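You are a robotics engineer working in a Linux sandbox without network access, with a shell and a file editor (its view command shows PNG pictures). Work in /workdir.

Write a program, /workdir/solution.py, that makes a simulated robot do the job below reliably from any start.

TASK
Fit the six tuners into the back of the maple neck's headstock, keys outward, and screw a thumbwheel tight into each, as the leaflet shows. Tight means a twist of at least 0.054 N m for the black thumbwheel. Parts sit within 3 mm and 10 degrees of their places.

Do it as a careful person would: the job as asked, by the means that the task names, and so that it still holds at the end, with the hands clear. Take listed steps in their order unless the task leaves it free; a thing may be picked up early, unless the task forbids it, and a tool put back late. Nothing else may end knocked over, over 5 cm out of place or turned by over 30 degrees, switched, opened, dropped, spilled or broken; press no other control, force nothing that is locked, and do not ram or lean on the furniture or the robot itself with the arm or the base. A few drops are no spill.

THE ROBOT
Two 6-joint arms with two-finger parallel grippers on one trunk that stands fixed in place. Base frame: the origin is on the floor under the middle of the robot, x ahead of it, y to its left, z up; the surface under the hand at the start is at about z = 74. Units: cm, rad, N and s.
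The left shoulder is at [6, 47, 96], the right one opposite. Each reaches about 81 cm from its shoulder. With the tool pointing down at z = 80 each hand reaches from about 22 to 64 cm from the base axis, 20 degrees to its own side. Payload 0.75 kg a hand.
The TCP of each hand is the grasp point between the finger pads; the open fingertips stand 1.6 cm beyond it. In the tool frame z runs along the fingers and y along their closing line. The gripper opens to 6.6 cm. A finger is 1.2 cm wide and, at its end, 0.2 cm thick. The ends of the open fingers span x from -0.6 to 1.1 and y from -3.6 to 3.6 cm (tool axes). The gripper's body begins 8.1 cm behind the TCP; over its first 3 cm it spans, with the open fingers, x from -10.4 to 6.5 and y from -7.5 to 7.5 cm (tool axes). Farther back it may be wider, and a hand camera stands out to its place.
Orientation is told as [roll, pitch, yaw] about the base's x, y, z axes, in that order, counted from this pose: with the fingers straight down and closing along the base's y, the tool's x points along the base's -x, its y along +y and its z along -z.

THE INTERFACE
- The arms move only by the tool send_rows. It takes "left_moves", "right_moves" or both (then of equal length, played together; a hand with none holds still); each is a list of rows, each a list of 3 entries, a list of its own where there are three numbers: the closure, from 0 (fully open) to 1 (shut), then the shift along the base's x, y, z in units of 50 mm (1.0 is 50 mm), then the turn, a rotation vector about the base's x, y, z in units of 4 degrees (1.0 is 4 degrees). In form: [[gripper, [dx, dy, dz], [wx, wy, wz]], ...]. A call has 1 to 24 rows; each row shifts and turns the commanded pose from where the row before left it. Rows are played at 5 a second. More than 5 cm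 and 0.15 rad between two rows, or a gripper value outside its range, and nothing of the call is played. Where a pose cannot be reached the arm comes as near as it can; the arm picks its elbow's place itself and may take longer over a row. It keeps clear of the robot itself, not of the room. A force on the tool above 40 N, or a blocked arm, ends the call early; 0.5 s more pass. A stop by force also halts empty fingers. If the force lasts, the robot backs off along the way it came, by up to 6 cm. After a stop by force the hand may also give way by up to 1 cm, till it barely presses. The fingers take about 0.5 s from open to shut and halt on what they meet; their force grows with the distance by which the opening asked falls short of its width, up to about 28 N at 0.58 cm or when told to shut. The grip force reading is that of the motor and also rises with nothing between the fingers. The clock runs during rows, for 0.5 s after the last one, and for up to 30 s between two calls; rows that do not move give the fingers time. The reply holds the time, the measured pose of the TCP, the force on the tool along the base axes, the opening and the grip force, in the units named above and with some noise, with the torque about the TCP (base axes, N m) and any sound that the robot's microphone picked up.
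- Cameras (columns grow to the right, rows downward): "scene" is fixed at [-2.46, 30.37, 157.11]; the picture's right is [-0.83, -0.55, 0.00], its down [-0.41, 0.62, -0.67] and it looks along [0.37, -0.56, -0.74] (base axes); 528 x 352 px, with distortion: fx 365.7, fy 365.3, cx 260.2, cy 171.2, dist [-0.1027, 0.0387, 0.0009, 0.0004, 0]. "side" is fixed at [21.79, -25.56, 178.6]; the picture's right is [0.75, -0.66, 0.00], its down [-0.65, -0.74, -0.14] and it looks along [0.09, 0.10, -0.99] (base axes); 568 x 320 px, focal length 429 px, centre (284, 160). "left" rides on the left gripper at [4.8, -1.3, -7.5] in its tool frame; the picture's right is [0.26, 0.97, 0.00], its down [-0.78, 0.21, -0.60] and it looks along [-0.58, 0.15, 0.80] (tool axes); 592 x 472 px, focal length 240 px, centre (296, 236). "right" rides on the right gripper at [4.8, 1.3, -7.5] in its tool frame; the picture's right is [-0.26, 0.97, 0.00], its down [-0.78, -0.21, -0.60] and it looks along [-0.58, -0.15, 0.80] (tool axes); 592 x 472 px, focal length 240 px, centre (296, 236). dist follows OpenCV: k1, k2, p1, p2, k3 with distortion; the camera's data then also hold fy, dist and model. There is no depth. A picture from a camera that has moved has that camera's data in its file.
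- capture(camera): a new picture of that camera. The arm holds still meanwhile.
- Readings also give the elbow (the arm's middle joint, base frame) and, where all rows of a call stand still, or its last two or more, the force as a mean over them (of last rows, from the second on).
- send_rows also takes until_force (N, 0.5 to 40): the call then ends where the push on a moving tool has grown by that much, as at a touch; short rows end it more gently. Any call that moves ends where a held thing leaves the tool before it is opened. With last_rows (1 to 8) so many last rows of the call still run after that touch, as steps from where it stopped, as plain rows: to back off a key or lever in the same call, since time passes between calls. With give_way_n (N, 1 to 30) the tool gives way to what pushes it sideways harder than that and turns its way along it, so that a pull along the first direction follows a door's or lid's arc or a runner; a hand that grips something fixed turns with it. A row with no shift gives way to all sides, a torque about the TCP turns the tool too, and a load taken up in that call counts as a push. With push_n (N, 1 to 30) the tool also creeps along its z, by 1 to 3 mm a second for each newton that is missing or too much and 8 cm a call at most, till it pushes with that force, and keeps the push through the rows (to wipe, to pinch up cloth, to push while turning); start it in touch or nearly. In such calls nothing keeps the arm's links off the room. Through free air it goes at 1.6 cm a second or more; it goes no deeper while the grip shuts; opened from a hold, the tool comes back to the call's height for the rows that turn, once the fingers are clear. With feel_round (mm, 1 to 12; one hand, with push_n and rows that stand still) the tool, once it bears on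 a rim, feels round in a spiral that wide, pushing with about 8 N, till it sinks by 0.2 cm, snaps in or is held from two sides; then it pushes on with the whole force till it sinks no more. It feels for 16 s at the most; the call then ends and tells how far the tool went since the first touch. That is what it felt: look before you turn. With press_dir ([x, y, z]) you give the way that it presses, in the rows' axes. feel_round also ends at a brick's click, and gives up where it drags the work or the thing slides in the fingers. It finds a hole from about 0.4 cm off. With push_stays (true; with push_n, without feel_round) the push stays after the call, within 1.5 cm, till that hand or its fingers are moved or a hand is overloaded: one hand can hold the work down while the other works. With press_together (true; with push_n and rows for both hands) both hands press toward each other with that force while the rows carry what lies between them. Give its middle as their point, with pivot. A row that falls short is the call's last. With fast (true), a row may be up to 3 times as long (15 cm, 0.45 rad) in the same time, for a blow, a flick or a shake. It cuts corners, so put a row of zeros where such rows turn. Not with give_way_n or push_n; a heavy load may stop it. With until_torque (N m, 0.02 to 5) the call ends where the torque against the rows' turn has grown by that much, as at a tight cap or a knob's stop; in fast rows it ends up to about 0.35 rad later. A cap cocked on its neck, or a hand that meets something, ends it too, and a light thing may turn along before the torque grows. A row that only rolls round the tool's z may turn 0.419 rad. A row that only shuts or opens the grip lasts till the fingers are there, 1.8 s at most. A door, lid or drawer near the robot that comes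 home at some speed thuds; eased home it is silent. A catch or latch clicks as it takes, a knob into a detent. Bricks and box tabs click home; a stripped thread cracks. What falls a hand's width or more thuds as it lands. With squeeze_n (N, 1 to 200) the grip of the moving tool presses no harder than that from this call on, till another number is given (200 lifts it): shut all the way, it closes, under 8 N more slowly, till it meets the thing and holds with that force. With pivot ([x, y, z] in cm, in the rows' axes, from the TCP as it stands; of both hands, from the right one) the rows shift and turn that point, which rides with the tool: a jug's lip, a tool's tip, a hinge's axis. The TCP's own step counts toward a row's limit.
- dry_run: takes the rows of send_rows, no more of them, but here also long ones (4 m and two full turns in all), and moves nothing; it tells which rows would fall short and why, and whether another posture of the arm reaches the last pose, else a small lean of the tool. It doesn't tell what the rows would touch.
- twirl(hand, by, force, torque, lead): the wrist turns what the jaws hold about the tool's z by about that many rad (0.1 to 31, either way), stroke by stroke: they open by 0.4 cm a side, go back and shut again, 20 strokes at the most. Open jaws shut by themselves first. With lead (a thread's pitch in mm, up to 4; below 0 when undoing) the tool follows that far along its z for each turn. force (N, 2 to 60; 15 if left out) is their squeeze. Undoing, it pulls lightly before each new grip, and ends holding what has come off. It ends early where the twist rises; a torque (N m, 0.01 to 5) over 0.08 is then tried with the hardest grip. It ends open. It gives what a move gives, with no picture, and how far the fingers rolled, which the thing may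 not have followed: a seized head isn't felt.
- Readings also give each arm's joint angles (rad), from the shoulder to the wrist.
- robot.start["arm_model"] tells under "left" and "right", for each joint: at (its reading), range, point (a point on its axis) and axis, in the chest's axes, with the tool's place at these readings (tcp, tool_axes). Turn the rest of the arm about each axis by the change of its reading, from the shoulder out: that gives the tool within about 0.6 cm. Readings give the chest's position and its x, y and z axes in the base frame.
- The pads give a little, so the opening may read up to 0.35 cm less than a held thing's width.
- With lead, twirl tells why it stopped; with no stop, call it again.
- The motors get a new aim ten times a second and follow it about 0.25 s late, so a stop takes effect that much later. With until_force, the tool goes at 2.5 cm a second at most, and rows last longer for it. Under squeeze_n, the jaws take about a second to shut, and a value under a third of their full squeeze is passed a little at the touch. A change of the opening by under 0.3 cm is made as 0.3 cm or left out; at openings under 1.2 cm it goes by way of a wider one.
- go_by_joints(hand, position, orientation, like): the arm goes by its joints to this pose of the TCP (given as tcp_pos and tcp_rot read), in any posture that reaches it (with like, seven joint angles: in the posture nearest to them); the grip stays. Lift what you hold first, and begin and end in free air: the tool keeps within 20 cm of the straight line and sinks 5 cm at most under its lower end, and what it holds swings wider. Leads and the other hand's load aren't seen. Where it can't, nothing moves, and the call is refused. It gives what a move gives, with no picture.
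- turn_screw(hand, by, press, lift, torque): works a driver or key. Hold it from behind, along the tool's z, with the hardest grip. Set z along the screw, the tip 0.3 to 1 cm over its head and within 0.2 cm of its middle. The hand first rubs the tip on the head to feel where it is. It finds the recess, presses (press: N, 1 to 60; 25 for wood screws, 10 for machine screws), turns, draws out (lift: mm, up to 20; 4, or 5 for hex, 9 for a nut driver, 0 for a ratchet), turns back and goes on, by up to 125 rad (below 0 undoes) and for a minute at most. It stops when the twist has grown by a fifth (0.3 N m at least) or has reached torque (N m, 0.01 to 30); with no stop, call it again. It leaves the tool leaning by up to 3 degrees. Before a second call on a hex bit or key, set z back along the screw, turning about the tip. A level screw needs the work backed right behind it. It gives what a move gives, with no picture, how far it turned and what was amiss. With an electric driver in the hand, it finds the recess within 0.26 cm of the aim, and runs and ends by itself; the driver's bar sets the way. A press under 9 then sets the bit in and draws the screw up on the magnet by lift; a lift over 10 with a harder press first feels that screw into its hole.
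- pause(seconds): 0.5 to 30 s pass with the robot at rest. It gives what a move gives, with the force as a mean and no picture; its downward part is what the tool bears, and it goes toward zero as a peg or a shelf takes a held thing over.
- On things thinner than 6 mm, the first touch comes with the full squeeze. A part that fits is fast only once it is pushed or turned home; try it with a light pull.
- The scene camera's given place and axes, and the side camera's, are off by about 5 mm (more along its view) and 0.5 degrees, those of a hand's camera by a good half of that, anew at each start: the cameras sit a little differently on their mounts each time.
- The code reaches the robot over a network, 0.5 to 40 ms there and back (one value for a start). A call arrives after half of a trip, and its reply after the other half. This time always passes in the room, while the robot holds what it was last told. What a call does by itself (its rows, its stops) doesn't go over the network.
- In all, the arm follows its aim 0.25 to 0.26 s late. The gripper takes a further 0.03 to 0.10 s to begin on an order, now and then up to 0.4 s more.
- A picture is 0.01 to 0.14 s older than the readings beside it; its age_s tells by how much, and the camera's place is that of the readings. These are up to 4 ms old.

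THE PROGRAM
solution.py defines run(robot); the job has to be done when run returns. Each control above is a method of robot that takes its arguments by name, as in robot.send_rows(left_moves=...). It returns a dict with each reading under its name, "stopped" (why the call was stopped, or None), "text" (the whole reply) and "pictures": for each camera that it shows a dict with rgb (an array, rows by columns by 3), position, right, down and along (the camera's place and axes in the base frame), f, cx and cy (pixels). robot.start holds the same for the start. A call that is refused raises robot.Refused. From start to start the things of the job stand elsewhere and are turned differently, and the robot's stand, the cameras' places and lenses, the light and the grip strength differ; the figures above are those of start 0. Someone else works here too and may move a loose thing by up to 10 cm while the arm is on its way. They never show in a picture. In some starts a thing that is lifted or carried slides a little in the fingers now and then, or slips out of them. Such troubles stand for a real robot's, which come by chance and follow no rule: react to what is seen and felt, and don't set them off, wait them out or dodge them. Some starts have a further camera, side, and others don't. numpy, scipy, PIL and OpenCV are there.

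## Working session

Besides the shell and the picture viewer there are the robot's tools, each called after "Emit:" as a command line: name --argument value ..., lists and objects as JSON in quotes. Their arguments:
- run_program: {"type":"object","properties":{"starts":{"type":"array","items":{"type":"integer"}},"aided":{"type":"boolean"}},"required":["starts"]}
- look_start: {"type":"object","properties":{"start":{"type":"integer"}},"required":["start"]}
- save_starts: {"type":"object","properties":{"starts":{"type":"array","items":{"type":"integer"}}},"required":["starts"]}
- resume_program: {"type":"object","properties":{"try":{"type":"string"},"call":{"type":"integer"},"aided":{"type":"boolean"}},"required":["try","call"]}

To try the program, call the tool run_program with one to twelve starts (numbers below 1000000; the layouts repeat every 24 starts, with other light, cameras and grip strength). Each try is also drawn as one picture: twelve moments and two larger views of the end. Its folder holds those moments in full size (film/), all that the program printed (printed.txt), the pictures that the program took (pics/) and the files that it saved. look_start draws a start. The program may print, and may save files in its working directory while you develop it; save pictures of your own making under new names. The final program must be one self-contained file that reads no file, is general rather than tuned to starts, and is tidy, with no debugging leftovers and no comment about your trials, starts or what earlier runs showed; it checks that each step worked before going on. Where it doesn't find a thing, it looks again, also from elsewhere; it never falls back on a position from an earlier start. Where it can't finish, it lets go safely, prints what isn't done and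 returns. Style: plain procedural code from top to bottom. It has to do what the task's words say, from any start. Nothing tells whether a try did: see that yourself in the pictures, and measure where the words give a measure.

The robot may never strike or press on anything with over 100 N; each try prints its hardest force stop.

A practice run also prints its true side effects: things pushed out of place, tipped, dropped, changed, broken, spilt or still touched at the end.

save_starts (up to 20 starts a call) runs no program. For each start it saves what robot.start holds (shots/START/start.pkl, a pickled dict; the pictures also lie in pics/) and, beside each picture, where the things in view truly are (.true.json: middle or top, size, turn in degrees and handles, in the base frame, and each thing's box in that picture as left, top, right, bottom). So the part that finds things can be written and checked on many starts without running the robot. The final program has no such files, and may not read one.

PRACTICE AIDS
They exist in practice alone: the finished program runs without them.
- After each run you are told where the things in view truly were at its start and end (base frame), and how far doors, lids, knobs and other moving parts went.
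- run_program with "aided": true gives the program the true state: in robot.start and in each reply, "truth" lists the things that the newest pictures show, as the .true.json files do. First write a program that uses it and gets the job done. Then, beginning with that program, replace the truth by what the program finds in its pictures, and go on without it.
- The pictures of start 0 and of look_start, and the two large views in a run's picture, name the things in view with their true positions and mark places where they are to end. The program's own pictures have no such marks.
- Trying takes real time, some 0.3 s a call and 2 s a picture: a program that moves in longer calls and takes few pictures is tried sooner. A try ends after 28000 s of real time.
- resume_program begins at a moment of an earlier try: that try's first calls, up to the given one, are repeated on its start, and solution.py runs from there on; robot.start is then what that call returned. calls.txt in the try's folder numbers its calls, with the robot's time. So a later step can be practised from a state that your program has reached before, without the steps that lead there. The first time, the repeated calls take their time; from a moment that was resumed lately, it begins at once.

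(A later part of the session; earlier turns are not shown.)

```bash
cd /workdir && ls && cp -r src src_v11 && wc -l src/[a-h]_*.py && sed -n 95,195p runs/060_start338/out.txt
```

```text
an.sh
b.sh
carres.pkl
carries.pkl
dk.pkl
e1.py
e10.py
e11.py
e12.py
e13.py
e14.py
e15.py
e16.py
e17.py
e18.py
e19.py
e2.py
e20.py
e21.py
e22.py
e23.py
e24.py
e25.py
e26.py
e27.py
e28.py
e29.py
e3.py
e30.py
e31.py
e32.py
e4.py
e5.py
e6.py
e7.py
e8.py
e9.py
ed.py
g_031.pkl
g_045.pkl
holds.pkl
hovers.pkl
lg.sh
lib0.py
lib1.py
lib1_old.py
list.py
mk.py
mod0.py
mont.py
names.py
o1.txt
o2.txt
off.py
out.txt
p1.py
p10.py
p11.py
p12.py
p2.py
p3.py
p4.py
pics
rev.pkl
rev2.pkl
rs.py
runs
seat.pkl
seat2.pkl
sh.py
sheet.py
shots
sight.pkl
sm.sh
sol.py
solution.py
src
src_v1
src_v10
src_v2
src_v3
src_v4
src_v5
src_v6
src_v7
src_v8
src_v9
st_031.pkl
st_045.pkl
st_049.pkl
start0
steps.pkl
strokes.pkl
t1.py
t10.py
t100.py
t101.py
t102.py
t103.py
t104.py
t105.py
t106.py
t107.py
t11.py
t110.py
t111.py
t112.py
t113.py
t114.py
t115.py
t116.py
t117.py
t118.py
t119.py
t2.py
t20.py
t21.py
t22.py
t23.py
t24.py
t25.py
t26.py
t27.py
t28.py
t29.py
t3.py
t30.py
t31.py
t32.py
t33.py
t34.py
t4.py
t40.py
t41.py
t42.py
t43.py
t44.py
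t45.py
t46.py
t47.py
t48.py
t49.py
t5.py
t50.py
t51.py
t52.py
t53.py
t54.py
t55.py
t56.py
t57.py
t58.py
t6.py
t60.py
t61.py
t62.py
t63.py
t64.py
t65.py
t66.py
t67.py
t68.py
t69.py
t7.py
t70.py
t71.py
t72.py
t73.py
t74.py
t75.py
t76.py
t77.py
t78.py
t79.py
t8.py
t80.py
t81.py
t82.py
t83.py
t84.py
t85.py
t86.py
t87.py
t9.py
t90.py
t91.py
t92.py
t93.py
t94.py
t95.py
t96.py
t97.py
t98.py
v
vis0.py
   81 src/a_head.py
  298 src/b_arm.py
  222 src/c_cam.py
  112 src/d_parts.py
  287 src/e_find.py
  228 src/f_plan.py
  151 src/g_look.py
  446 src/h_work.py
 1825 total
     w[ 57.54 -12.64  74.77] y0 t1 s0.79 |true[-0.07 -0.04  0.03] y64 t0
[379 700s c9] next_step: MARK 111111 turns[0 0 0 0 0 0]
[385 716s c2] inspect: w[ 42.01 -11.32  74.7 ] y3 t1 s0.90 |true[-0.04  0.04  0.1 ] y92 t0 n=6
[397 733s c0] take: True w1.8 h-18 l60 s-0 open1.77 w[ 41.99 -11.23  76.06] y162 t0 s0.00 |true[-0.01  0.15  0.24] y91 t1
[398 733s c0] check_hold: True open1.77 at[0.46 0.02 0.4 ] hold[0.12 0.02 0.6 ] z[-0.87 -0.   -0.5 ] w[ 41.99 -11.21  76.06] y162 t0 s0.00 |true[-0.02  0.13  0.24] y91 t1
[402 740s c0] check_hold: True open1.77 at[0.46 0.04 0.4 ] hold[0.12 0.04 0.6 ] z[-0.87  0.   -0.5 ] w[67.31 -0.85 81.37] y-150 t1 s0.00 |true[0.06 0.07 0.13] y139 t1
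[402 740s c0] carry: w*[67.41 -0.74 80.3 ] y-150 t0 s0.00 hole2 h30 l59 s0
[405 744s c0] insert: True off[ 0.07  0.01 -0.13] w[67.48 -0.73 80.17] y-150 t0 s0.00 |true[-0.    0.05  0.13] y137 t2
[414 757s c1] review: 2 head[64.71 -4.75] true[] n=5 t*[67.53 -0.72 78.54] y-89 t2 s0.51 |true[-0.11 -0.    0.02] y-90 t0
        w*[67.49 -0.74 80.18] y0 t1 s0.68 |true[-0.02 -0.04  0.12] y140 t0
[414 757s c5] next_step: MARK 112111 turns[0 0 0 0 0 0]
[414 757s c0] plan_strokes: l60 [46.98 26.98]
     w[418] grip_wheel True dz 0.02 open 1.77
     w[474] grip_wheel True dz -0.05 open 1.79
     w[504] grip_wheel True dz 0.07 open 1.77
     w[512] grip_wheel True dz -0.03 open 1.79
     w[527] grip_wheel True dz 0.18 open 1.77
     w[534] grip_wheel True dz 0.06 open 1.77
     w[555] grip_wheel True dz 0.11 open 1.77
     w[567] grip_wheel False dz 0.22 open 1.77
[570 1018s c0] stroke: FAILED
[576 1027s c1] review: 2 head[64.67 -4.52] true[array([64.57, -4.58])] n=5 t*[67.49 -0.47 78.51] y-90 t2 s0.51 |true[-0.08 -0.13  0.04] y-93 t0
        w*[67.41 -0.49 80.07] y0 t1 s0.66 |true[-0.04  0.01  0.13] y126 t0
[576 1027s c2] next_step: MARK 112111 turns[0.  0.  1.1 0.  0.  0. ]
[576 1027s c0] plan_strokes: l60 [47.14 27.14]
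     w[619] grip_wheel True dz -0.04 open 1.77
[641 1139s c0] stroke: FAILED
[648 1149s c1] review: 2 head[64.63 -4.33] true[array([64.57, -4.38])] n=6 t*[67.47 -0.3  78.5 ] y-91 t1 s0.52 |true[-0.06 -0.07  0.06] y-93 t0
        w*[67.4  -0.32 80.05] y0 t1 s0.71 |true[-0.03 -0.06  0.15] y-49 t0
[648 1149s c2] next_step: MARK 112111 turns[0.  0.  1.7 0.  0.  0. ]
[648 1149s c0] plan_strokes: l60 [47.27 27.27]
     w[672] grip_wheel True dz -0.09 open 1.77
     w[688] grip_wheel True dz 0.01 open 1.77
     w[697] grip_wheel True dz 0.12 open 1.77
     w[749] grip_wheel True dz 0.09 open 1.77
[758 1334s c1] review: 2 head[64.63 -4.33] true[array([64.57, -4.28])] n=6 t*[67.54 -0.21 78.52] y-89 t1 s0.52 |true[-0.12 -0.1   0.06] y-92 t0
        w*[67.46 -0.22 79.97] y0 t1 s0.69 |true[ 0.01 -0.06  0.13] y-20 t0
[758 1334s c2] next_step: MARK 112111 turns[0.  0.  2.4 0.  0.  0. ]
[758 1334s c0] plan_strokes: l60 [47.27 27.27]
     w[766] grip_wheel True dz 0.13 open 1.77
     w[838] grip_wheel True dz 0.07 open 1.77
     w[918] grip_wheel False dz 0.47 open 1.77
[921 1590s c0] stroke: FAILED
[927 1599s c2] review: 2 head[64.53 -4.19] true[array([64.57, -4.28])] n=7 None
[927 1599s c2] next_step: MARK 110111 turns[0 0 0 0 0 0]
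[937 1615s c0] move_to: FAILED off[0.04 0.09 0.63]
[938 1617s c0] press_home: t*[67.3  -0.16 78.7 ] y-101 t10 s0.57 |true[-0.08  0.    0.21] y-99 t9 h30 l60 s-0
[944 1626s c2] review: 2 head[64.53 -4.19] true[] n=7 None
[944 1626s c2] next_step: MARK 110111 turns[0 0 0 0 0 0]
[944 1626s c0] plan_twist: NONE
[944 1626s c0] turn_home: t*[67.31 -0.14 78.71] y-97 t11 s0.54 |true[-0.09 -0.1   0.14] y-99 t9 h-5 l48 s0
[944 1626s c0] twist_home: t*[67.31 -0.14 78.71] y-97 t11 s0.54 |true[-0.09 -0.1   0.14] y-99 t9 h-5 l48 s0
[950 1635s c2] review: 2 head[64.53 -4.19] true[array([64.57, -4.28])] n=7 None
[950 1635s c2] next_step: MARK 110111 turns[0 0 0 0 0 0]
[960 1653s c0] move_to: FAILED off[ 0.11 -0.    0.6 ]
[961 1655s c0] press_home: t*[67.41 -0.15 78.58] y-96 t12 s0.52 |true[-0.19  0.16 -0.24] y-89 t0 h40 l61 s-0
[967 1664s c1] review: 2 head[64.53 -4.19] true[array([64.57, -4.28])] n=6 t*[67.37 -0.14 78.5 ] y-88 t1 s0.50 |true[-0.04  0.01  0.07] y-89 t0
        w*[67.31 -0.16 79.9 ] y0 t1 s0.66 |true[-0.04 -0.01  0.1 ] y142 t0
[967 1664s c1] next_step: MARK 112111 turns[0 0 0 0 0 0]
[967 1664s c0] plan_strokes: l60 [47.4 27.4]
     w[1045] grip_wheel True dz -0.10 open 1.77
!! 1089 stroke 1869.5 ['stopped in row 9 (right hand): the held thing left the tool; the commanded pose is now the measured one']
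[1092 1873s c0] stroke: FAILED
[1098 1883s c1] review: 2 head[64.65 -3.95] true[] n=6 t*[67.44  0.12 78.57] y-88 t4 s0.47 |true[-0.01 -0.08  0.  ] y-89 t0
        w*[67.42  0.1  79.91] y-0 t1 s0.61 |true[-0.05  0.02  0.09] y142 t0
[1098 1883s c2] next_step: MARK 112111 turns[0.  0.  0.9 0.  0.  0. ]
[1098 1883s c0] plan_strokes: l60 [42.49 32.49]
[1133 1934s c0] move_to: FAILED off[-0.31 -0.26 -0.41]
[1134 1936s c0] stroke: FAILED
[1142 1947s c1] review: 2 head[64.65 -3.95] true[array([64.57, -3.98])] n=6 t*[67.47  0.14 78.53] y-94 t1 s0.46 |true[-0.09 -0.03  0.03] y-94 t0
        w*[67.45  0.15 79.91] y-0 t1 s0.66 |true[-0.07 -0.03  0.09] y136 t0
[1142 1947s c1] next_step: MARK 112111 turns[0. 0. 1. 0. 0. 0.]
[1142 1947s c0] plan_strokes: l60 [42.49 32.49]
     w[1178] grip_wheel True dz 0.12 open 1.77
[1215 2062s c0] move_to: FAILED off[-0.34 -0.26 -0.32]
[1216 2064s c0] stroke: FAILED
[1223 2074s c1] review: 2 head[64.65 -3.95] true[array([64.57, -3.98])] n=6 t*[67.36  0.12 78.62] y-93 t1 s0.51 |true[ 0.04  0.06 -0.04] y-93 t0
        w*[67.35  0.12 79.97] y0 t1 s0.65 |true[ 0.02 -0.    0.03] y137 t0
[1223 2074s c2] next_step: MARK 112111 turns[0.  0.  1.3 0.  0.  0. ]
[1223 2074s c0] plan_strokes: l60 [42.49 32.49]
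     w[1231] grip_wheel True dz 0.13 open 1.77
     w[1284] grip_wheel True dz 0.16 open 1.77
     w[1308] grip_wheel True dz 0.09 open 1.77
     w[1324] grip_wheel True dz 0.12 open 1.77
     w[1376] grip_wheel True dz -0.07 open 1.77
     w[1384] grip_wheel True dz 0.04 open 1.77
     w[1437] grip_wheel True dz 0.08 open 1.77
     w[1458] grip_wheel True dz 0.08 open 1.77
     w[1471] grip_wheel True dz 0.00 open 1.79
     w[1478] grip_wheel True dz 0.15 open 1.77
     w[1529] grip_wheel True dz 0.15 open 1.77
     w[1540] grip_wheel True dz 0.10 open 1.77
     w[1548] grip_wheel False dz 0.26 open 1.77
[1551 2557s c0] stroke: FAILED
[1557 2567s c1] review: 2 head[64.52 -3.91] true[array([64.57, -3.98])] n=6 t*[67.26  0.16 78.58] y-92 t3 s0.52 |true[-0.06 -0.02 -0.01] y-93 t0
        w*[67.25  0.14 79.93] y-0 t1 s0.69 |true[-0.07 -0.01  0.07] y138 t0
[1557 2567s c2] next_step: MARK 112111 turns[0.  0.  2.4 0.  0.  0. ]
```

```bash
cd /workdir && cat src/h_work.py
```

```text
# ---------------------------------------------------------------- handling parts

def held_part(arm):
    rot = arm.rot @ arm.held.rot.T
    return new_part(arm.held.kind, arm.point - rot @ arm.held.point, rot)


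def check_hold(arm, view):
    """Look how the part really sits between the fingers. False if it isn't there."""
    if abs(arm.opening - arm.held.width) > 0.35:
        return False
    part, fits = held_part(arm), []
    slips = [(x, z, pivot) for x in (-0.4, 0, 0.4) for z in (0, 0.4) for pivot in (-0.3, 0, 0.3)]
    for x, z, pivot in [(0, 0, 0)] + slips:
        swing = turn(pivot * arm.rot[:, 1])
        point = arm.point + arm.rot @ [x, 0, z] + swing @ (part.point - arm.point)
        guess = new_part(part.kind, point, swing @ part.rot)
        fits.append(fit_part(guess, [view], (0.25, 0.08, 0.25, 0.05, 0.15, 0.08), arm.rot))
        fits[-1].score -= 0.4 * np.linalg.norm([x, z, pivot])
        if fits[0].score > 0.75:
            break
    best = max(fits, key=lambda fit: fit.score)
    # One picture tells little about a thumbwheel's tilt or about depth, so small changes in these are left out.
    if part.kind == "wheel" and best.rot[:, 2] @ part.rot[:, 2] > 0.99:
        guess = new_part(part.kind, best.point, part.rot)
        best = fit_part(guess, [view], (0.25, 0.08, 0.25, 0.01, 0.01, 0.01), arm.rot)
    if best.score > 0.4:
        sight = unit(view.point - view.position)
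        shift = sight * np.clip((hand_at(best, arm.held)[0] - view.point) @ sight, -0.3, 0.3)
        arm.held.point, arm.held.rot = (view.point + shift - best.point) @ best.rot, best.rot.T @ view.rot
    return True


def still_there(part, view):
    return fit_part(part, [view], (0.1, 0.1, 0.1, 0.05, 0.05, 0.05)).score > 0.3


def take(arm, bench, part, pose, hold):
    """Pick up a part, standing in a pose, with a grip. False if that didn't work."""
    point, rot = hand_at(pose, hold)
    if not travel(arm, point + 3 * UP, rot, hold.width + TAKE_GAP) or not still_there(pose, snap(arm)):
        return False
    if not (move_to(arm, point + 1.2 * UP, rot, 0.1, 0.4) and move_to(arm, point, rot)):
        rise(arm, 2)
        return False
    grip(arm, 0, squeeze_n=SQUEEZE[part.kind])
    if abs(arm.opening - hold.width) > 0.3:
        grip(arm, hold.width + TAKE_GAP)
        rise(arm, 2)
        return False
    slip = (arm.point - point) @ rot * [1, 0, 1]
    arm.held = SimpleNamespace(kind=part.kind, point=hold.point + hold.rot @ slip, rot=hold.rot, width=hold.width)
    height = 3.3 if part.sunk and part.kind != "wheel" else 1.5
    rise(arm, height)
    if arm.point[2] < point[2] + height - 1 and abs(arm.opening - hold.width) < 0.35:
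        let_go(arm)
        return False
    bench.loose = [other for other in bench.loose if other is not part]
    if part.sunk and part.kind != "wheel" and part.rot[2, 2] > 0.995 and abs(part.point[2] - BLOCKS[0][1]) < 0.25:
        bench.berths.append(new_part(part.kind, part.point, about_z(turn_vector(part.rot)[2]), sunk=True))
    return True


def let_go(arm):
    relax(arm)
    grip(arm, arm.held.width + RELEASE_GAP)
    arm.held = None
    rise(arm, 2)


def heights_over(target):
    """The heights at which a part pauses on its way down: a tuner's post enters first, then its bushing."""
    return (3.3, 2.95, 1.25) if target.sunk and target.kind != "wheel" else (1.4, 0.85)


def free_place(arm, bench):
    """The held part as it is, on a free patch of the mat."""
    part = held_part(arm)
    lowest = min((np.vstack(PIECES[part.kind]) @ part.rot[2]).min(),
                 arm.point[2] - part.point[2] + (HAND_POINTS @ arm.rot[2]).min() - 0.2)
    places = [new_part(part.kind, spot - lowest * UP, about_z(yaw) @ part.rot)
              for spot in free_spots(bench, obstacles(bench)) for yaw in np.radians(np.arange(0, 360, 30))]
    return max(places, key=lambda place: min(room(arm, *hand_at(place, arm.held)), 3))


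def berths_for(bench, kind):
    return [berth for berth in bench.berths if berth.kind == kind]


def carry(arm, bench, goals, target):
    """Bring the held part over a target, or over another if it has shifted too much in the fingers.

    Returns the pose that it is over, or None if the part is lost.
    """
    prisms = obstacles(bench)

    def cost():
        return min(hold_costs(arm, prisms, [target], [arm.held], RELEASE_GAP)[0, 0], 99)

    bearable = 1.5 * min(cost(), 40) + 5
    for _ in range(4):
        view, planned = snap(arm), hand_at(target, arm.held)[1]
        if not check_hold(arm, view):
            return None
        if not target.sunk and angle_between(hand_at(target, arm.held)[1], planned) < 0.2:
            target.rot = planned @ arm.held.rot.T
        if cost() > bearable:
            choices = (choose(arm, bench, arm.held.kind, prisms, [arm.held], np.zeros(1), some)
                       for some in (goals, berths_for(bench, arm.held.kind)) if some)
            target = next((choice[1] for choice in choices if choice), None) or free_place(arm, bench)
            bearable = 1.5 * cost() + 5
        point, rot = hand_at(target, arm.held)
        point = point + heights_over(target)[0] * UP
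        if np.linalg.norm(point - arm.point) < 1 and angle_between(rot, arm.rot) < 0.15:
            break
        travel(arm, point, rot)
    if target.kind == "wheel" and target.sunk:
        tuner = fit_part(bench.tuners[target.hole], [view], (0.2, 0.2, 0.05, 0.01, 0.01, 0.03))
        if tuner.score > 0.45:
            target.point = np.r_[tuner.point[:2], target.point[2]]
    return target


def pressing_way(arm):
    """Down and a little inward, since the soft arm yields outward."""
    return unit(about_z(np.radians(bearing(arm, arm.point))) @ [-PRESS_SLANT, 0, -1])


def press_down(arm, rows, **options):
    play(arm, [arm.aim] * rows, press_dir=pressing_way(arm).tolist(), **options)
    relax(arm)


def give_in_grip(hold):
    """How far a tuner turns in the fingers as it is pressed in; it does when held askew across its corner."""
    x, y, _ = hold.rot[:, 2]
    return 0.4 * (CORNER_SKEW - np.arctan2(-x, abs(y))) * np.sign(y) * (hold.width == CORNER_WIDTH)


def insert(arm, seat, aim):
    """Lower the held part into its seat; a tuner feels for the hole. False if it hasn't so much as entered."""
    point, rot = hand_at(twisted(seat, -give_in_grip(arm.held)), arm.held)
    point, heights = point + about_z(np.radians(bearing(arm, point))) @ [*aim, 0], heights_over(seat)
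    if not move_to(arm, point + heights[1] * UP, rot, 0.06, 0.2):
        return False
    if seat.kind == "wheel":
        glide(arm, point - 0.5 * UP, rot)
        return np.linalg.norm((arm.point - point)[:2]) < 0.5 and -0.4 < (arm.point - point)[2] < 0.17
    move_to(arm, point + heights[2] * UP, rot, 0.08, 0.25)
    for twist in (0, 0, 0.07, -0.07):
        off = arm.point - point
        if not 0.2 < off[2] < 2 or np.linalg.norm(off[:2]) > 0.8 or abs(arm.opening - arm.held.width) > 0.2:
            break
        if twist and off[2] < 0.6:
            glide(arm, *hand_at(new_part(seat.kind, seat.point - 0.4 * UP, about_z(twist) @ seat.rot), arm.held))
        else:
            press_down(arm, 10, push_n=3, feel_round=2.5)
    off = arm.point - point
    return np.linalg.norm(off[:2]) < 0.7 and -0.4 < off[2] < 1.5


def lay_down(arm, bench, place):
    point, rot = hand_at(place, arm.held)
    if np.linalg.norm(point - arm.point) > 3:
        travel(arm, point + 1.4 * UP, rot)
    if move_to(arm, point + 0.6 * UP, rot, 0.3, 0.3):
        glide(arm, point - 0.2 * UP, rot, 0.3)
    part = held_part(arm)
    part.score = 1
    bench.loose.append(part)
    let_go(arm)


def pick_part(arm, bench, goals):
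    """The loose part to take toward one of the goals: one on the headstock, or else the easiest."""
    options = []
    for part in bench.loose:
        in_berth = part.sunk and goals[0].hole is None
        plan = part.kind == goals[0].kind and not in_berth and plan_take(arm, bench, part, goals)
        if plan:
            options.append((plan[3] + 20 * (part.point[2] < FACE_Z - 0.3) + 100 * max(0.72 - belief(part), 0), part))
    return min(options, key=lambda option: option[0])[1] if options else None


def next_move(arm, bench, hole):
    """The part to take for a hole, or None, and the goals to take it toward.

    A tuner that can't get to its hole from where it lies goes by way of a hole in its block.
    """
    if bench.tuners[hole]:
        choices = [wheel_seats(bench, hole)]
    else:
        seats = [tuner_seat(bench, other) for other in ORDER if other // 3 == hole // 3 and not bench.tuners[other]]
        choices = [seats[:1], berths_for(bench, seats[0].kind), seats[1:]]
    for goals in filter(None, choices):
        part = pick_part(arm, bench, goals)
        if part:
            return part, goals
    return max((part for part in bench.loose if part.kind == choices[0][0].kind), key=belief, default=None), choices[0]


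def put_in(arm, bench, goals, target):
    """Set the held part in at a target, or lay it down there, and see what has come of it."""
    for aim in AIMS:
        over = carry(arm, bench, goals, target)
        if over is None:
            arm.held = None
            survey(arm, bench)
            break
        target = over
        if not target.sunk:
            return lay_down(arm, bench, target)
        if insert(arm, target, aim):
            let_go(arm)
            break
        rise(arm, max(target.point[2] + heights_over(target)[0] - held_part(arm).point[2], 0.5))
    else:
        lay_down(arm, bench, free_place(arm, bench))
    if target.hole is not None:
        review(arm, bench, target.hole)
    elif over:
        bench.berths = [berth for berth in bench.berths if berth is not target]
        inspect(arm, bench, target)


def push_clear(arm, bench, part):
    push = plan_push(arm, bench, part)
    if push:
        start, way, rot = push
        ready = travel(arm, start + 3 * UP, rot, 0) and move_to(arm, start, rot, 0.15, 0.2)
        if ready and glide(arm, start + way, rot, 0.3):
            part.point = part.point + 0.85 * way
        rise(arm, 3)


def bring(arm, bench, hole):
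    """Take the next part for a hole one step on its way."""
    known, goals = next_move(arm, bench, hole)
    part = known and inspect(arm, bench, known)
    if part is None:
        if known is None or belief(known) > 0.75:
            survey(arm, bench)
    elif goals[0].hole is not None and is_seated(goals[0], part):
        review(arm, bench, goals[0].hole)
    elif part.kind == known.kind:
        plan = plan_take(arm, bench, part, goals)
        if plan and take(arm, bench, part, *plan[:2]):
            put_in(arm, bench, goals, plan[2])
        elif not part.sunk and (not plan or bench.setbacks % 4 == 3):
            push_clear(arm, bench, part)


def press_home(arm, bench, tuner):
    """Press on a tuner's dome with the lower edge of the shut fingertips."""
    rots = np.array([leaning(heading, lean) for heading in range(-30, 91, 10) for lean in range(0, 66, 5)])
    points = tuner.point + tuner.rot @ [0, 0, 1.4] - rots @ (np.array([FINGER[0, 2], 0, FINGER[0, 0]]) - PINCH)
    best = pose_costs(arm, obstacles(bench, tuner), points, rots, np.zeros(len(rots))).argmin()
    point, rot = points[best], rots[best]
    if travel(arm, point + 2 * UP, rot, 0) and move_to(arm, point + 0.4 * UP, rot, 0.15, 0.2):
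        press_down(arm, 15, push_n=4)
    rise(arm, 2)


def turn_home(arm, bench, tuner, seat):
    """Grip a tuner where it hangs, across its gear box's corner, and turn it toward where its pin drops in."""
    turned = twisted(seat, -np.clip(twist_from(seat, tuner), -0.2, 0.2))
    holds = [hold for hold in GRIPS[seat.kind] if hold.width == CORNER_WIDTH]
    costs = hold_costs(arm, obstacles(bench, tuner), [seat, turned], holds, TAKE_GAP).sum(0)
    hold = holds[np.argmin(costs + [hold.cost for hold in holds])]
    point, rot = hand_at(seat, hold)
    if np.isfinite(costs.min()) and travel(arm, point + 3 * UP, rot, hold.width + TAKE_GAP):
        if move_to(arm, point + 1.2 * UP, rot, 0.1, 0.4) and move_to(arm, point, rot, 0.1, 0.2):
            grip(arm, 0, squeeze_n=LIGHT_SQUEEZE)
            glide(arm, *hand_at(turned, hold))
            relax(arm)
            grip(arm, hold.width + TAKE_GAP)
        rise(arm, 2)


def twist_home(arm, bench, tuner, seat):
    """Push a tuner round in its hole, toward where its pin drops in; if that is out of reach, turn it."""
    push = plan_twist(arm, bench, tuner, seat)
    if push is None:
        return turn_home(arm, bench, tuner, seat)
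    points, rot = push
    if travel(arm, points[0] + 2 * UP, rot, 0) and all(move_to(arm, point, rot, 0.1, 0.2) for point in points):
        glide(arm, points[-3], rot)
    rise(arm, 2)


def clear_hole(arm, bench, hole, part):
    """Deal with a part that hangs askew in a hole or lies over it: take it anew, help it home, or push it off."""
    seat = tuner_seat(bench, hole)
    hangs = part.kind == seat.kind and part.rot[2, 2] > 0.9
    plan = part.kind == seat.kind and plan_take(arm, bench, part, [seat])
    if plan and not (hangs and (bench.setbacks % 3 != 1 or plan[1].width == CORNER_WIDTH)):
        if take(arm, bench, part, *plan[:2]):
            return put_in(arm, bench, [seat], plan[2])
    elif hangs and abs(twist_from(seat, part)) > (0.2 if bench.setbacks % 2 else 0.08):
        twist_home(arm, bench, part, seat)
    elif hangs:
        press_home(arm, bench, part)
    else:
        push_clear(arm, bench, part)
    review(arm, bench, hole)


# ---------------------------------------------------------------- screwing

def turning_pose(middle, hold, heading):
    return hand_at(new_part("wheel", middle, about_z(np.radians(heading + 180))), hold)


def plan_strokes(arm, bench, hole):
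    """The grip that gives the longest stroke for the least lean, and the headings that the stroke runs through."""
    middle = tuner_seat(bench, hole).point + WHEEL_HOME * UP
    headings = bearing(arm, middle) + np.arange(90, -91, -5)
    poses = [new_part("wheel", middle, about_z(np.radians(heading + 180))) for heading in headings]
    holds = [hold for hold in GRIPS["wheel"] if hold.rot[0, 0] > 0.3 and hold.width > 1]
    costs = hold_costs(arm, obstacles(bench, bench.tuners[hole], bench.wheels[hole]), poses, holds, STROKE_GAP)
    options = []
    for hold, column in zip(holds, costs.T):
        for first in range(len(headings)):
            for last in range(first + 2, min(first + 27, len(headings))):
                worth = (last - first) / (2 + hold.cost + column[first:last + 1].max()) / (1.3 - hold.rot[0, 2])
                options.append((worth, hold, headings[first:last + 1]))
    worth, hold, headings = max(options, key=lambda option: option[0])
    return (hold, headings) if worth > 0 else None


def grip_wheel(arm, hold):
    """Grip a thumbwheel in its tuner. If that lifts them, press the tuner's pin back into its hole."""
    level = arm.point[2]
    grip(arm, 0, squeeze_n=SQUEEZE["wheel"])
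    if abs(arm.opening - hold.width) < 0.15 and arm.point[2] > level + 0.1:
        glide(arm, arm.point + SEATING_PRESS * pressing_way(arm), step=1)
    return abs(arm.opening - hold.width) < 0.15 and arm.point[2] < level + 0.22


def stroke(arm, middle, hold, headings):
    """Turn a thumbwheel clockwise once through the headings, pressing a little, and swing back over it.

    Returns by how many turns the fingers went round with it, 0 if they didn't get hold of it.
    """
    point, rot = turning_pose(middle, hold, headings[0])
    if arm.doubt >= 1 or np.linalg.norm(point - arm.point) > 3:
        travel(arm, point + 1.2 * UP, rot, hold.width + STROKE_GAP)
    turned = 0
    if settle(arm, point + 1.2 * UP, rot, 0.25, 0.5) and move_to(arm, point, rot, 0.15, 0.22):
        if grip_wheel(arm, hold) and arm.point[2] > point[2] - 0.4:
            before = arm.rot
            poses = [turning_pose(middle - STROKE_PRESS * UP, hold, heading) for heading in headings[1:]]
            if play(arm, led(arm, joint_path(arm, poses, arm.q[3]))) and abs(arm.opening - hold.width) < 0.15:
                turned = -turn_vector(arm.rot @ before.T)[2] / (2 * np.pi)
        if not turned:
            relax(arm)
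        grip(arm, hold.width + STROKE_GAP * (1 if turned else 2))
    if turned:
        back = [(0.6, headings[-1])] + [(1.2, heading) for heading in np.r_[headings[:0:-2], headings[0]]]
        poses = [turning_pose(middle + lift * UP, hold, heading) for lift, heading in back]
        play(arm, led(arm, joint_path(arm, poses, arm.q[3])))
    else:
        rise(arm, 2)
    return turned


def tighten(arm, bench, hole):
    """Screw a thumbwheel to near its stop or, from there, on past it; and see that it has gone down."""
    if bench.turns[hole] == 0:
        bench.entered[hole] = bench.wheels[hole].point[2]
    plan = plan_strokes(arm, bench, hole)
    middle = np.r_[bench.tuners[hole].point[:2], FACE_Z + WHEEL_HOME + 0.1]
    goal = NEAR_STOP if bench.turns[hole] < NEAR_STOP else PAST_STOP
    while plan and bench.turns[hole] < goal:
        turned = stroke(arm, middle, *plan)
        if turned < 0.01:
            break
        bench.turns[hole] += turned - STROKE_PLAY
    review(arm, bench, hole)
    down = max(bench.entered[hole] - 0.1, FACE_Z + WHEEL_HOME + 0.08)
    if bench.turns[hole] >= PAST_STOP and bench.wheels[hole].point[2] > down:
        bench.turns[hole] = 0


# ---------------------------------------------------------------- the job

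def new_bench(head):
    """What is known of the work. Berths are the holes in the block that tuners have come out of."""
    return SimpleNamespace(head=head, blocks=[], loose=[], berths=[], tuners=[None] * 6, wheels=[None] * 6,
                           turns=[0] * 6, entered=[0] * 6, surveys=0, setbacks=0, luck=np.random.default_rng(0))


def open_holes(bench):
    """The holes that lack a tuner, then those that lack a tight thumbwheel, in the leaflet's order."""
    return ([hole for hole in ORDER if bench.tuners[hole] is None]
            + [hole for hole in ORDER if bench.turns[hole] < PAST_STOP])


def next_step(arm, bench):
    hole = open_holes(bench)[0]
    seat = tuner_seat(bench, hole)
    in_the_way = [part for part in bench.loose if overlap(part, seat) and part.point[2] > FACE_Z - 0.5]
    if bench.wheels[hole]:
        tighten(arm, bench, hole)
    elif in_the_way and not bench.tuners[hole]:
        clear_hole(arm, bench, hole, in_the_way[0])
    else:
        bring(arm, bench, hole)
    if not open_holes(bench):
        for hole in ORDER:
            review(arm, bench, hole)


def work(arm, bench):
    """Go on step by step till all is done, or many steps in a row have brought nothing."""
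    best = 0
    while open_holes(bench) and bench.setbacks < MOST_SETBACKS:
        next_step(arm, bench)
        progress = len(fitted_parts(bench)) + sum(bench.turns)
        bench.setbacks = 0 if progress > best else bench.setbacks + 1
        best = max(best, progress)


def report(bench):
    for hole in ORDER:
        place = f"{('far', 'near')[hole // 3]} side, hole {hole % 3 + 1} from the nut"
        if bench.tuners[hole] is None:
            print(f"Not done: no tuner in the {place}.")
        elif bench.turns[hole] < PAST_STOP:
            print(f"Not done: no tight thumbwheel in the {place}.")


def run(robot):
    arm = take_arm(robot)
    home = arm.point, arm.rot
    head = find_headstock(arm)
    if head is None:
        print("Not done: the headstock was not found.")
    else:
        bench = new_bench(head)
        survey(arm, bench)
        work(arm, bench)
        report(bench)
    travel(arm, *home, FULL_OPENING)
```

```bash
cd /workdir && cat src/a_head.py src/b_arm.py
```

```text
"""Fit six tuners into a guitar headstock and screw a thumbwheel tight into each.

The right arm does the work, leaning its hand where the headstock lies beyond its
upright reach. Everything is found with the right hand's camera. Lengths are in cm.
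"""
from types import SimpleNamespace

import cv2
import numpy as np
from scipy import ndimage
from scipy.optimize import least_squares
from scipy.spatial.transform import Rotation

UP = np.array([0.0, 0.0, 1.0])
TOOL_DOWN = np.diag([-1.0, 1.0, -1.0])

# The arm: links, joint limits, and the lever from each joint to the fingertips.
ELBOW_OFFSET, UPPER_ARM, FOREARM, HAND = 5.955, 30.0, 30.0, 19.97
REACH = 60.2
JOINT_MIN = np.array([-2.9, -1.7, 0.1, -2.95, -1.75, -2.95])
JOINT_MAX = np.array([2.9, 1.22, 3.0, 2.95, 2.1, 2.95])
JOINT_LEVER = np.array([60, 60, 35, 12, 21, 3])

# The hand. Its poses are those of the pinch point, just inside the fingertips.
PINCH = np.array([0.3, 0.0, 1.2])
FULL_OPENING = 6.6
# Sections of a finger in the tool frame: z, least x, greatest x, thickness.
FINGER = np.array([[1.62, -0.19, 0.79, 0.4], [-0.9, -1.12, 1.3, 1.46], [-3.2, -2.0, 1.95, 2.0],
                   [-4.4, -2.45, 3.0, 2.1], [-6.2, -2.8, 3.0, 2.1]])
# Grids of x, y and z that outline the rest: rail, camera (twice), rear bracket (twice) and motor.
HAND_BODY = (((-2.3, 2.5), np.linspace(-7.5, 7.5, 7), (-8.1,)), ((5.7,), (0.3, 2.3), (-7.4,)),
             ((6.5,), (0.3, 2.3), (-8.5,)), ((-10.4,), (-3, -1, 1, 3), (-9.8,)),
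             ((-12,), (-3, -1, 1, 3), (-12.3,)), ((-4, 3.3), (-3, 0, 3), (-10.5, -14, -18)))

# The headstock, in its own frame: x across, y toward the tip, z up from its back.
TABLE_Z = 74.0
FACE_Z = TABLE_Z + 4.6
POST_HOLES = np.array([[2.7 * side, 4.0 * k, 0] for side in (1, -1) for k in (-1, 0, 1)])
PIN_HOLES = POST_HOLES + np.outer(np.sign(POST_HOLES[:, 0]), [0.8, 0, 0]) + [0, 1.05, 0]
ALL_HOLES = np.vstack([POST_HOLES, PIN_HOLES])
HOLE_RADII = np.repeat([0.493, 0.17], 6)
WALL_Y = -56
# Boxes in the same frame, as middle, half size and the level of the top: the table, the headstock,
# the neck, its cradle's board and two pairs of cheeks, the leaflet, the next bench's tools and the wall.
FIXTURES = (((0, 0), (99, 99), TABLE_Z), ((0, 0.8), (4.4, 8.8), FACE_Z), ((0, -33), (2.7, 25), FACE_Z + 0.3),
            ((0, -24), (4.4, 33), TABLE_Z + 1), ((0, -16.7), (4, 1.8), TABLE_Z + 3.8),
            ((0, -53), (4.5, 3), TABLE_Z + 3.8), ((34, 0), (20, 60), 105), ((0, 39), (60, 20), FACE_Z + 1.5),
            ((0, WALL_Y - 20), (99, 20), 200))
STAND_X, STAND_Z = 19, 84.5

# The blocks that the parts come in: half length and width, and the level of the top.
BLOCKS = (((8.25, 4), TABLE_Z + 3.2), ((6.6, 4), TABLE_Z + 1.6))
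KINDS = ["treble", "bass", "wheel"]
COUNTS = {"treble": 3, "bass": 3, "wheel": 6}
# The leaflet's order, far side first; on each side the hole farthest from the arm comes first.
ORDER = (2, 1, 0, 5, 4, 3)

# Heights of a thumbwheel's middle over its tuner's seat: the stem entered, and screwed home.
WHEEL_ENTERED, WHEEL_HOME = 1.7, 1.4
# Its thread is three turns long; fingers that turn on past the stop slip at over twice the twist asked for.
NEAR_STOP, PAST_STOP = 2.4, 3.7
# The share of a turn that each stroke loses to the give of the pads and the tuner.
STROKE_PLAY = 0.004

# Choosing grips: the most lean in degrees, how much wider than a part the fingers open.
MOST_LEAN = 67
TAKE_GAP, RELEASE_GAP, STROKE_GAP = 1.2, 0.7, 1.1
# A grip across the gear box's corner: its width, and the skew (rad) at which it doesn't tend to turn the tuner.
CORNER_WIDTH, CORNER_SKEW = 2.38, 0.48
STOPOVER_COST = 3
PUSH_LENGTH = 5
# The soft arm presses when it is aimed beyond what it touches: how far, and how much inward.
STROKE_PRESS, SEATING_PRESS, PRESS_SLANT = 0.8, 1.6, 0.25
# Where to aim at a hole, try after try: outward and sideways from its middle.
AIMS = ((0, 0), (-0.15, 0), (-0.25, -0.12), (0, 0.15))
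MOST_SETBACKS = 25
SQUEEZE, LIGHT_SQUEEZE = {"treble": 200, "bass": 200, "wheel": 18}, 10

# Views of one place, as swing from the arm's own heading, lean and distance.
CALIBRATION_VIEWS = ((0, 0, 13), (-40, 20, 13), (-42, 45, 14), (0, 45, 14), (45, 45, 14), (40, 15, 14), (0, 25, 20))
CLOSE_VIEWS = ((42, 25, 13), (0, -5, 13), (-42, 25, 13))


# ---------------------------------------------------------------- geometry

def turn(vector):
    return cv2.Rodrigues(np.asarray(vector, float))[0]


def turn_vector(rot):
    return Rotation.from_matrix(rot).as_rotvec()


def angle_between(rot, other):
    return np.linalg.norm(turn_vector(rot @ other.T))


def about_y(angle):
    return turn([0, angle, 0])


def about_z(angle):
    return turn([0, 0, angle])


def unit(vectors):
    return vectors / np.linalg.norm(vectors, axis=-1, keepdims=True)


def leaning(heading, lean, flipped=False):
    """Tool axes that lean toward a heading (degrees), the camera underneath unless flipped."""
    rot = about_z(np.radians(heading)) @ about_y(-np.radians(lean)) @ TOOL_DOWN
    return rot @ about_z(np.pi) if flipped else rot


def finger_sections(opening):
    """The corners of both fingers, section by section, about the pinch point."""
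    return np.array([[[[x, side * (opening / 2 + y), z] for x, y in ((a, 0), (a, thick), (b, thick), (b, 0))]
                      for z, a, b, thick in FINGER] for side in (-1, 1)]) - PINCH


def hand_points():
    """Points on the shut hand about the pinch point, and which way along y each goes as it opens."""
    sections = finger_sections(0)
    rings = [sections[:, k] + share * (sections[:, k + 1] - sections[:, k])
             for k, count in enumerate((6, 3, 1, 1)) for share in np.arange(count) / count]
    fingers = np.concatenate(rings, 1)
    body = np.array([[x, y, z] for xs, ys, zs in HAND_BODY for x in xs for y in ys for z in zs]) - PINCH
    return np.vstack([*fingers, body]), np.repeat([-1, 1, 0], [fingers.shape[1]] * 2 + [len(body)])


HAND_POINTS, HAND_SIDES = hand_points()


# ---------------------------------------------------------------- the arm

def forward(arm, q):
    """The pinch point, the tool axes and the Jacobian at these joint angles."""
    rot, point = np.eye(3), arm.shoulder
    axes, points = [], []
    links = ([0, 0, 0], [ELBOW_OFFSET, 0, UPPER_ARM], [0, 0, FOREARM], [0, 0, 0], [0, 0, HAND], PINCH)
    for angle, axis, link in zip(q, (2, 1, 1, 2, 1, 2), links):
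        axes.append(rot[:, axis])
        points.append(point)
        rot = rot @ (about_z(angle) if axis == 2 else about_y(angle))
        point = point + rot @ link
    return point, rot, np.vstack([np.cross(axes, point - np.array(points)).T, np.transpose(axes)])


def inverse(arm, point, rot, roll=0.0):
    """The joint angles for one pose or many, and the distance from shoulder to wrist.

    The elbow is up; of the wrist's two ways, it takes that with the forearm's roll nearer the given one.
    """
    wrist = point - rot @ (PINCH + HAND * UP) - arm.shoulder
    span, upper = np.linalg.norm(wrist, axis=-1), np.hypot(ELBOW_OFFSET, UPPER_ARM)
    crook = np.arctan2(ELBOW_OFFSET, UPPER_ARM)
    bend = np.arccos(np.clip((span ** 2 - upper ** 2 - FOREARM ** 2) / (2 * upper * FOREARM), -1, 1))
    rise = np.arctan2(FOREARM * np.sin(bend), upper + FOREARM * np.cos(bend))
    swing, pitch = np.arctan2(wrist[..., 1], wrist[..., 0]), np.arccos(wrist[..., 2] / span) - rise + bend
    forearm = Rotation.from_euler("ZY", np.stack([swing, pitch], -1).reshape(-1, 2)).as_matrix()
    m = np.swapaxes(forearm.reshape(rot.shape), -1, -2) @ rot
    way = np.where(m[..., 0, 2] * np.cos(roll) + m[..., 1, 2] * np.sin(roll) < 0, -1, 1)
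    q = [swing, pitch - bend - crook, bend + crook, np.arctan2(way * m[..., 1, 2], way * m[..., 0, 2]),
         way * np.arccos(np.clip(m[..., 2, 2], -1, 1)), np.arctan2(way * m[..., 2, 1], -way * m[..., 2, 0])]
    return np.stack(q, -1), span


def within_reach(arm, point, rot):
    """A point drawn in, by half a cm at most, as far as the shoulder's stop demands."""
    points = point + np.linspace(0, 0.5, 21)[:, None] * unit((arm.shoulder - point) * [1, 1, 0])
    shoulder = inverse(arm, points, np.tile(rot, (len(points), 1, 1)))[0][:, 1] - arm.joint_error[1]
    return points[np.sum(shoulder[:-1] > JOINT_MAX[1])]


def joint_path(arm, poses, roll):
    """The joint readings at which the hand truly has these poses, one after the other."""
    path = []
    for point, rot in poses:
        q = inverse(arm, within_reach(arm, point, rot), rot, roll)[0]
        path.append(q - arm.joint_error)
        roll = q[3]
    return path


def room(arm, point, rot):
    """Roughly how many cm a pose lies within the arm's reach and its joints' limits, and off a straight wrist."""
    q, span = inverse(arm, point, rot)
    spare = np.minimum(q - arm.joint_error - JOINT_MIN, JOINT_MAX - q + arm.joint_error) * [20, 15, 20, 10, 10, 10]
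    return np.min([REACH - span, spare.min(-1), 12 * (np.abs(q[..., 4]) - 0.08)], axis=0)


def note_reading(arm, reading):
    rot = Rotation.from_euler("xyz", reading["right_tcp_rot"]).as_matrix() @ TOOL_DOWN
    arm.reading = reading
    arm.q = inverse(arm, reading["right_tcp_pos"] + rot @ PINCH, rot, reading["right_joint angles"][4])[0]
    arm.point, arm.rot, arm.jacobian = forward(arm, arm.q + arm.joint_error)
    arm.opening = reading["right_gripper_width"]


def tcp_pose(arm, q):
    point, rot, _ = forward(arm, q)
    return point - rot @ PINCH, rot


def softness(q):
    """Where each joint's aim lies from the joint at rest, and how far from there it starts to follow."""
    out = ELBOW_OFFSET * np.cos(q[1]) + UPPER_ARM * np.sin(q[1]) + FOREARM * np.sin(q[1] + q[2])
    return np.array([0, 2 - 0.56 * out, -6, 0, -1.5, 0]) / 1000, np.array([2.2, 5 + 0.32 * out, 3, 2, 2.5, 2.5]) / 1000


def go_by_joints(arm, q):
    """Go to nearby joint angles. This sets the commanded pose afresh, which rows only ever shift."""
    aim = q + softness(q)[0]
    position, rot = tcp_pose(arm, aim)
    orientation = Rotation.from_matrix(rot @ TOOL_DOWN).as_euler("xyz")
    try:
        reading = arm.robot.go_by_joints(hand="right", position=position.tolist(), orientation=orientation.tolist(),
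                                         like=np.insert(aim, 2, 0).tolist())
    except arm.robot.Refused:
        return False
    note_reading(arm, reading)
    arm.aim, arm.way, arm.doubt = aim, np.zeros(6), 0
    return True


def play(arm, aims, opening=None, **options):
    """Send joint aims as rows, with one opening or one for each. False if the robot stopped."""
    if opening is None:
        opening = arm.asked_opening
    position, rot = tcp_pose(arm, arm.aim)
    rows = []
    for aim, width in zip(aims, np.broadcast_to(opening, len(aims))):
        next_position, next_rot = tcp_pose(arm, aim)
        shift, spin = next_position - position, turn_vector(next_rot @ rot.T)
        count = int(max(np.linalg.norm(shift) / 4.9, np.linalg.norm(spin) / 0.147)) + 1
        row = [float(1 - width / FULL_OPENING), (shift / count / 5).tolist(),
               (spin / count / np.radians(4)).tolist()]
        rows += [row] * count
        position, rot = next_position, next_rot
    arm.asked_opening = width
    for first in range(0, len(rows), 24):
        try:
            note_reading(arm, arm.robot.send_rows(right_moves=rows[first:first + 24], **options))
        except arm.robot.Refused:
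            arm.doubt = 1
            return False
        arm.doubt += 0.025
        if arm.reading["stopped"] or "commanded pose" in arm.reading["text"]:
            arm.aim, arm.way, arm.doubt = arm.q + softness(arm.q)[0], np.zeros(6), 1
            return False
    arm.aim = inverse(arm, position + rot @ PINCH, rot, arm.q[3])[0]
    if np.linalg.norm(tcp_pose(arm, arm.q)[0] - position) > 4:
        arm.doubt = 1
        return False
    return True


def led(arm, path):
    """Aims that take up each joint's friction, lead it along a path, and then ease the shoulder."""
    aims, last, lead = [], arm.q, arm.aim - arm.q
    for q in path:
        sag, slack = softness(q)
        moving = np.clip(np.abs(q - last) / 0.002, 0, 1)
        arm.way = np.where(moving > 0.5, np.sign(q - last), arm.way)
        before, lead = lead, lead + moving * (sag + slack * np.sign(q - last) - lead)
        aims += [last + lead] * int(abs(lead[1] - before[1]) > 0.01 > abs(q[1] - last[1]) / 4) + [q + lead]
        last = q
    eased = aims[-1].copy()
    eased[1] = last[1] + sag[1]
    return aims + [aims[-1], eased]


def straight(arm, point, rot, step):
    spin = turn_vector(rot @ arm.rot.T)
    count = int(max(np.linalg.norm(point - arm.point) / step, np.linalg.norm(spin) / 0.12)) + 1
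    return joint_path(arm, [(arm.point + share * (point - arm.point), turn(share * spin) @ arm.rot)
                            for share in np.arange(1, count + 1) / count], arm.q[3])


def glide(arm, point, rot=None, step=0.5):
    """A short straight move."""
    return play(arm, led(arm, straight(arm, point, arm.rot if rot is None else rot, step)))


def travel(arm, point, rot, opening=None):
    """Go to a pose by way of the free air above the parts. False if the arm didn't get there."""
    floor = FACE_Z + (3.8 if arm.held is None else 7)
    if arm.doubt >= 1:
        if arm.point[2] < floor - 0.5:
            glide(arm, np.r_[arm.point[:2], floor + 0.5], step=1.5)
        go_by_joints(arm, arm.q)
    begin, end = (np.r_[p[:2], max(p[2], floor)] for p in (arm.point, point))
    path = straight(arm, begin, arm.rot, 1.5) if begin[2] > arm.point[2] else []
    kept = len(path)
    descent = joint_path(arm, [(p, rot) for p in np.linspace(point, end, int(np.ceil((end - point)[2] / 1.5)) + 1)], 0)
    first, last = path[-1] if path else arm.q, descent[-1]
    count = int(np.max(np.abs(last - first) / [0.07, 0.08, 0.14, 0.2, 0.13, 0.2])) + 2
    crossing = first[4] * last[4] < 0
    for share in np.arange(1, count + 1) / count:
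        q = first + share * (last - first)
        here, axes, _ = forward(arm, q + arm.joint_error)
        dip = max(floor - here[2], FACE_Z + 3 - here[2] - (HAND_POINTS @ axes[2]).min(), 0)
        q = q - [0, dip / 45 * (share < 1), 0, 0, 0, 0]
        if not crossing or q[4] * np.sign(first[4]) > 0.08:
            path.append(q)
        elif q[4] * np.sign(last[4]) > 0.08 or share == 1:
            if (path and not play(arm, led(arm, path))) or not go_by_joints(arm, q):
                return False
            path, kept, crossing = [q], 0, False
    aims = led(arm, path + descent[-2::-1])
    openings = [arm.asked_opening if k <= kept or opening is None else opening for k in range(len(aims))]
    return play(arm, aims, openings) and np.linalg.norm(point - arm.point) < 1.5


def nudge(arm, point, rot):
    """A fine step. The shoulder has the most friction, so it rests where the others can do the work."""
    weight = np.array([1, 1, 1, 3, 3, 3])
    jacobian = arm.jacobian * weight[:, None] * [1, 0, 1, 1, 1, 1]
    error = np.r_[point - arm.point, turn_vector(rot @ arm.rot.T)] * weight
    step = np.linalg.solve(jacobian.T @ jacobian + 0.3 * np.eye(6), jacobian.T @ error)
    if np.linalg.norm(error - jacobian @ step) > 0.08:
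        return glide(arm, point, rot)
    sag, slack = softness(arm.q)
    way = np.sign(step) * (np.abs(step) * JOINT_LEVER > 0.02)
    lead = arm.aim - arm.q + slack * (way - arm.way) * np.abs(way) * 0.75
    lead[1] = arm.aim[1] - arm.q[1]
    arm.way = np.where(way == 0, arm.way, way)
    return play(arm, [arm.q + lead + 0.9 * step * np.abs(way)] * 2)


def settle(arm, point, rot, across=0.08, upright=0.15):
    """Nudge until the hand is within these distances of a place. False if the robot stopped."""
    for _ in range(8):
        error = point - arm.point
        if np.linalg.norm(error[:2]) < across and abs(error[2]) < upright:
            break
        if not nudge(arm, point, rot):
            return False
    return True


def move_to(arm, point, rot, across=0.08, upright=0.15):
    """Glide to a pose and settle there. False if something is in the way."""
    point = within_reach(arm, point, rot)
    return (glide(arm, point, rot) and np.linalg.norm(point - arm.point) < 1
            and settle(arm, point, rot, across, upright) and np.linalg.norm(point - arm.point) < 0.35 + upright)


def rise(arm, height):
    return glide(arm, arm.point + height * UP, step=0.7)


def relax(arm):
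    """Stop pressing, so that the hand stays where it is when it opens."""
    if not go_by_joints(arm, arm.q):
        arm.way = np.zeros(6)
        play(arm, [arm.q + softness(arm.q)[0]] * 2)


def grip(arm, opening, **options):
    return play(arm, [arm.aim] * 2, opening, **options)


def take_arm(robot):
    """Park the left hand out of the way and take charge of the right arm."""
    start = robot.start
    shoulder = np.add(start["arm_model"]["right"]["point"][1], np.round(start["chest position"], 1))
    arm = SimpleNamespace(robot=robot, shoulder=shoulder, joint_error=np.zeros(6), way=np.zeros(6),
                          asked_opening=FULL_OPENING, doubt=1, held=None, wall=-np.inf)
    note_reading(arm, start)
    arm.aim = arm.q
    picture = start["pictures"]["right"]
    axes = Rotation.from_matrix(np.transpose([picture["right"], picture["down"], picture["along"]])).as_matrix()
    arm.mount = arm.given_mount = ((picture["position"] - arm.point) @ arm.rot, arm.rot.T @ axes)
    shift = (np.array([28, 30, 108]) - start["left_tcp_pos"]) / 5
    count = int(np.linalg.norm(shift) / 0.9) + 1
    robot.send_rows(left_moves=[[0, (shift / count).tolist(), [0, 0, 0]]] * count)
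    return arm
```

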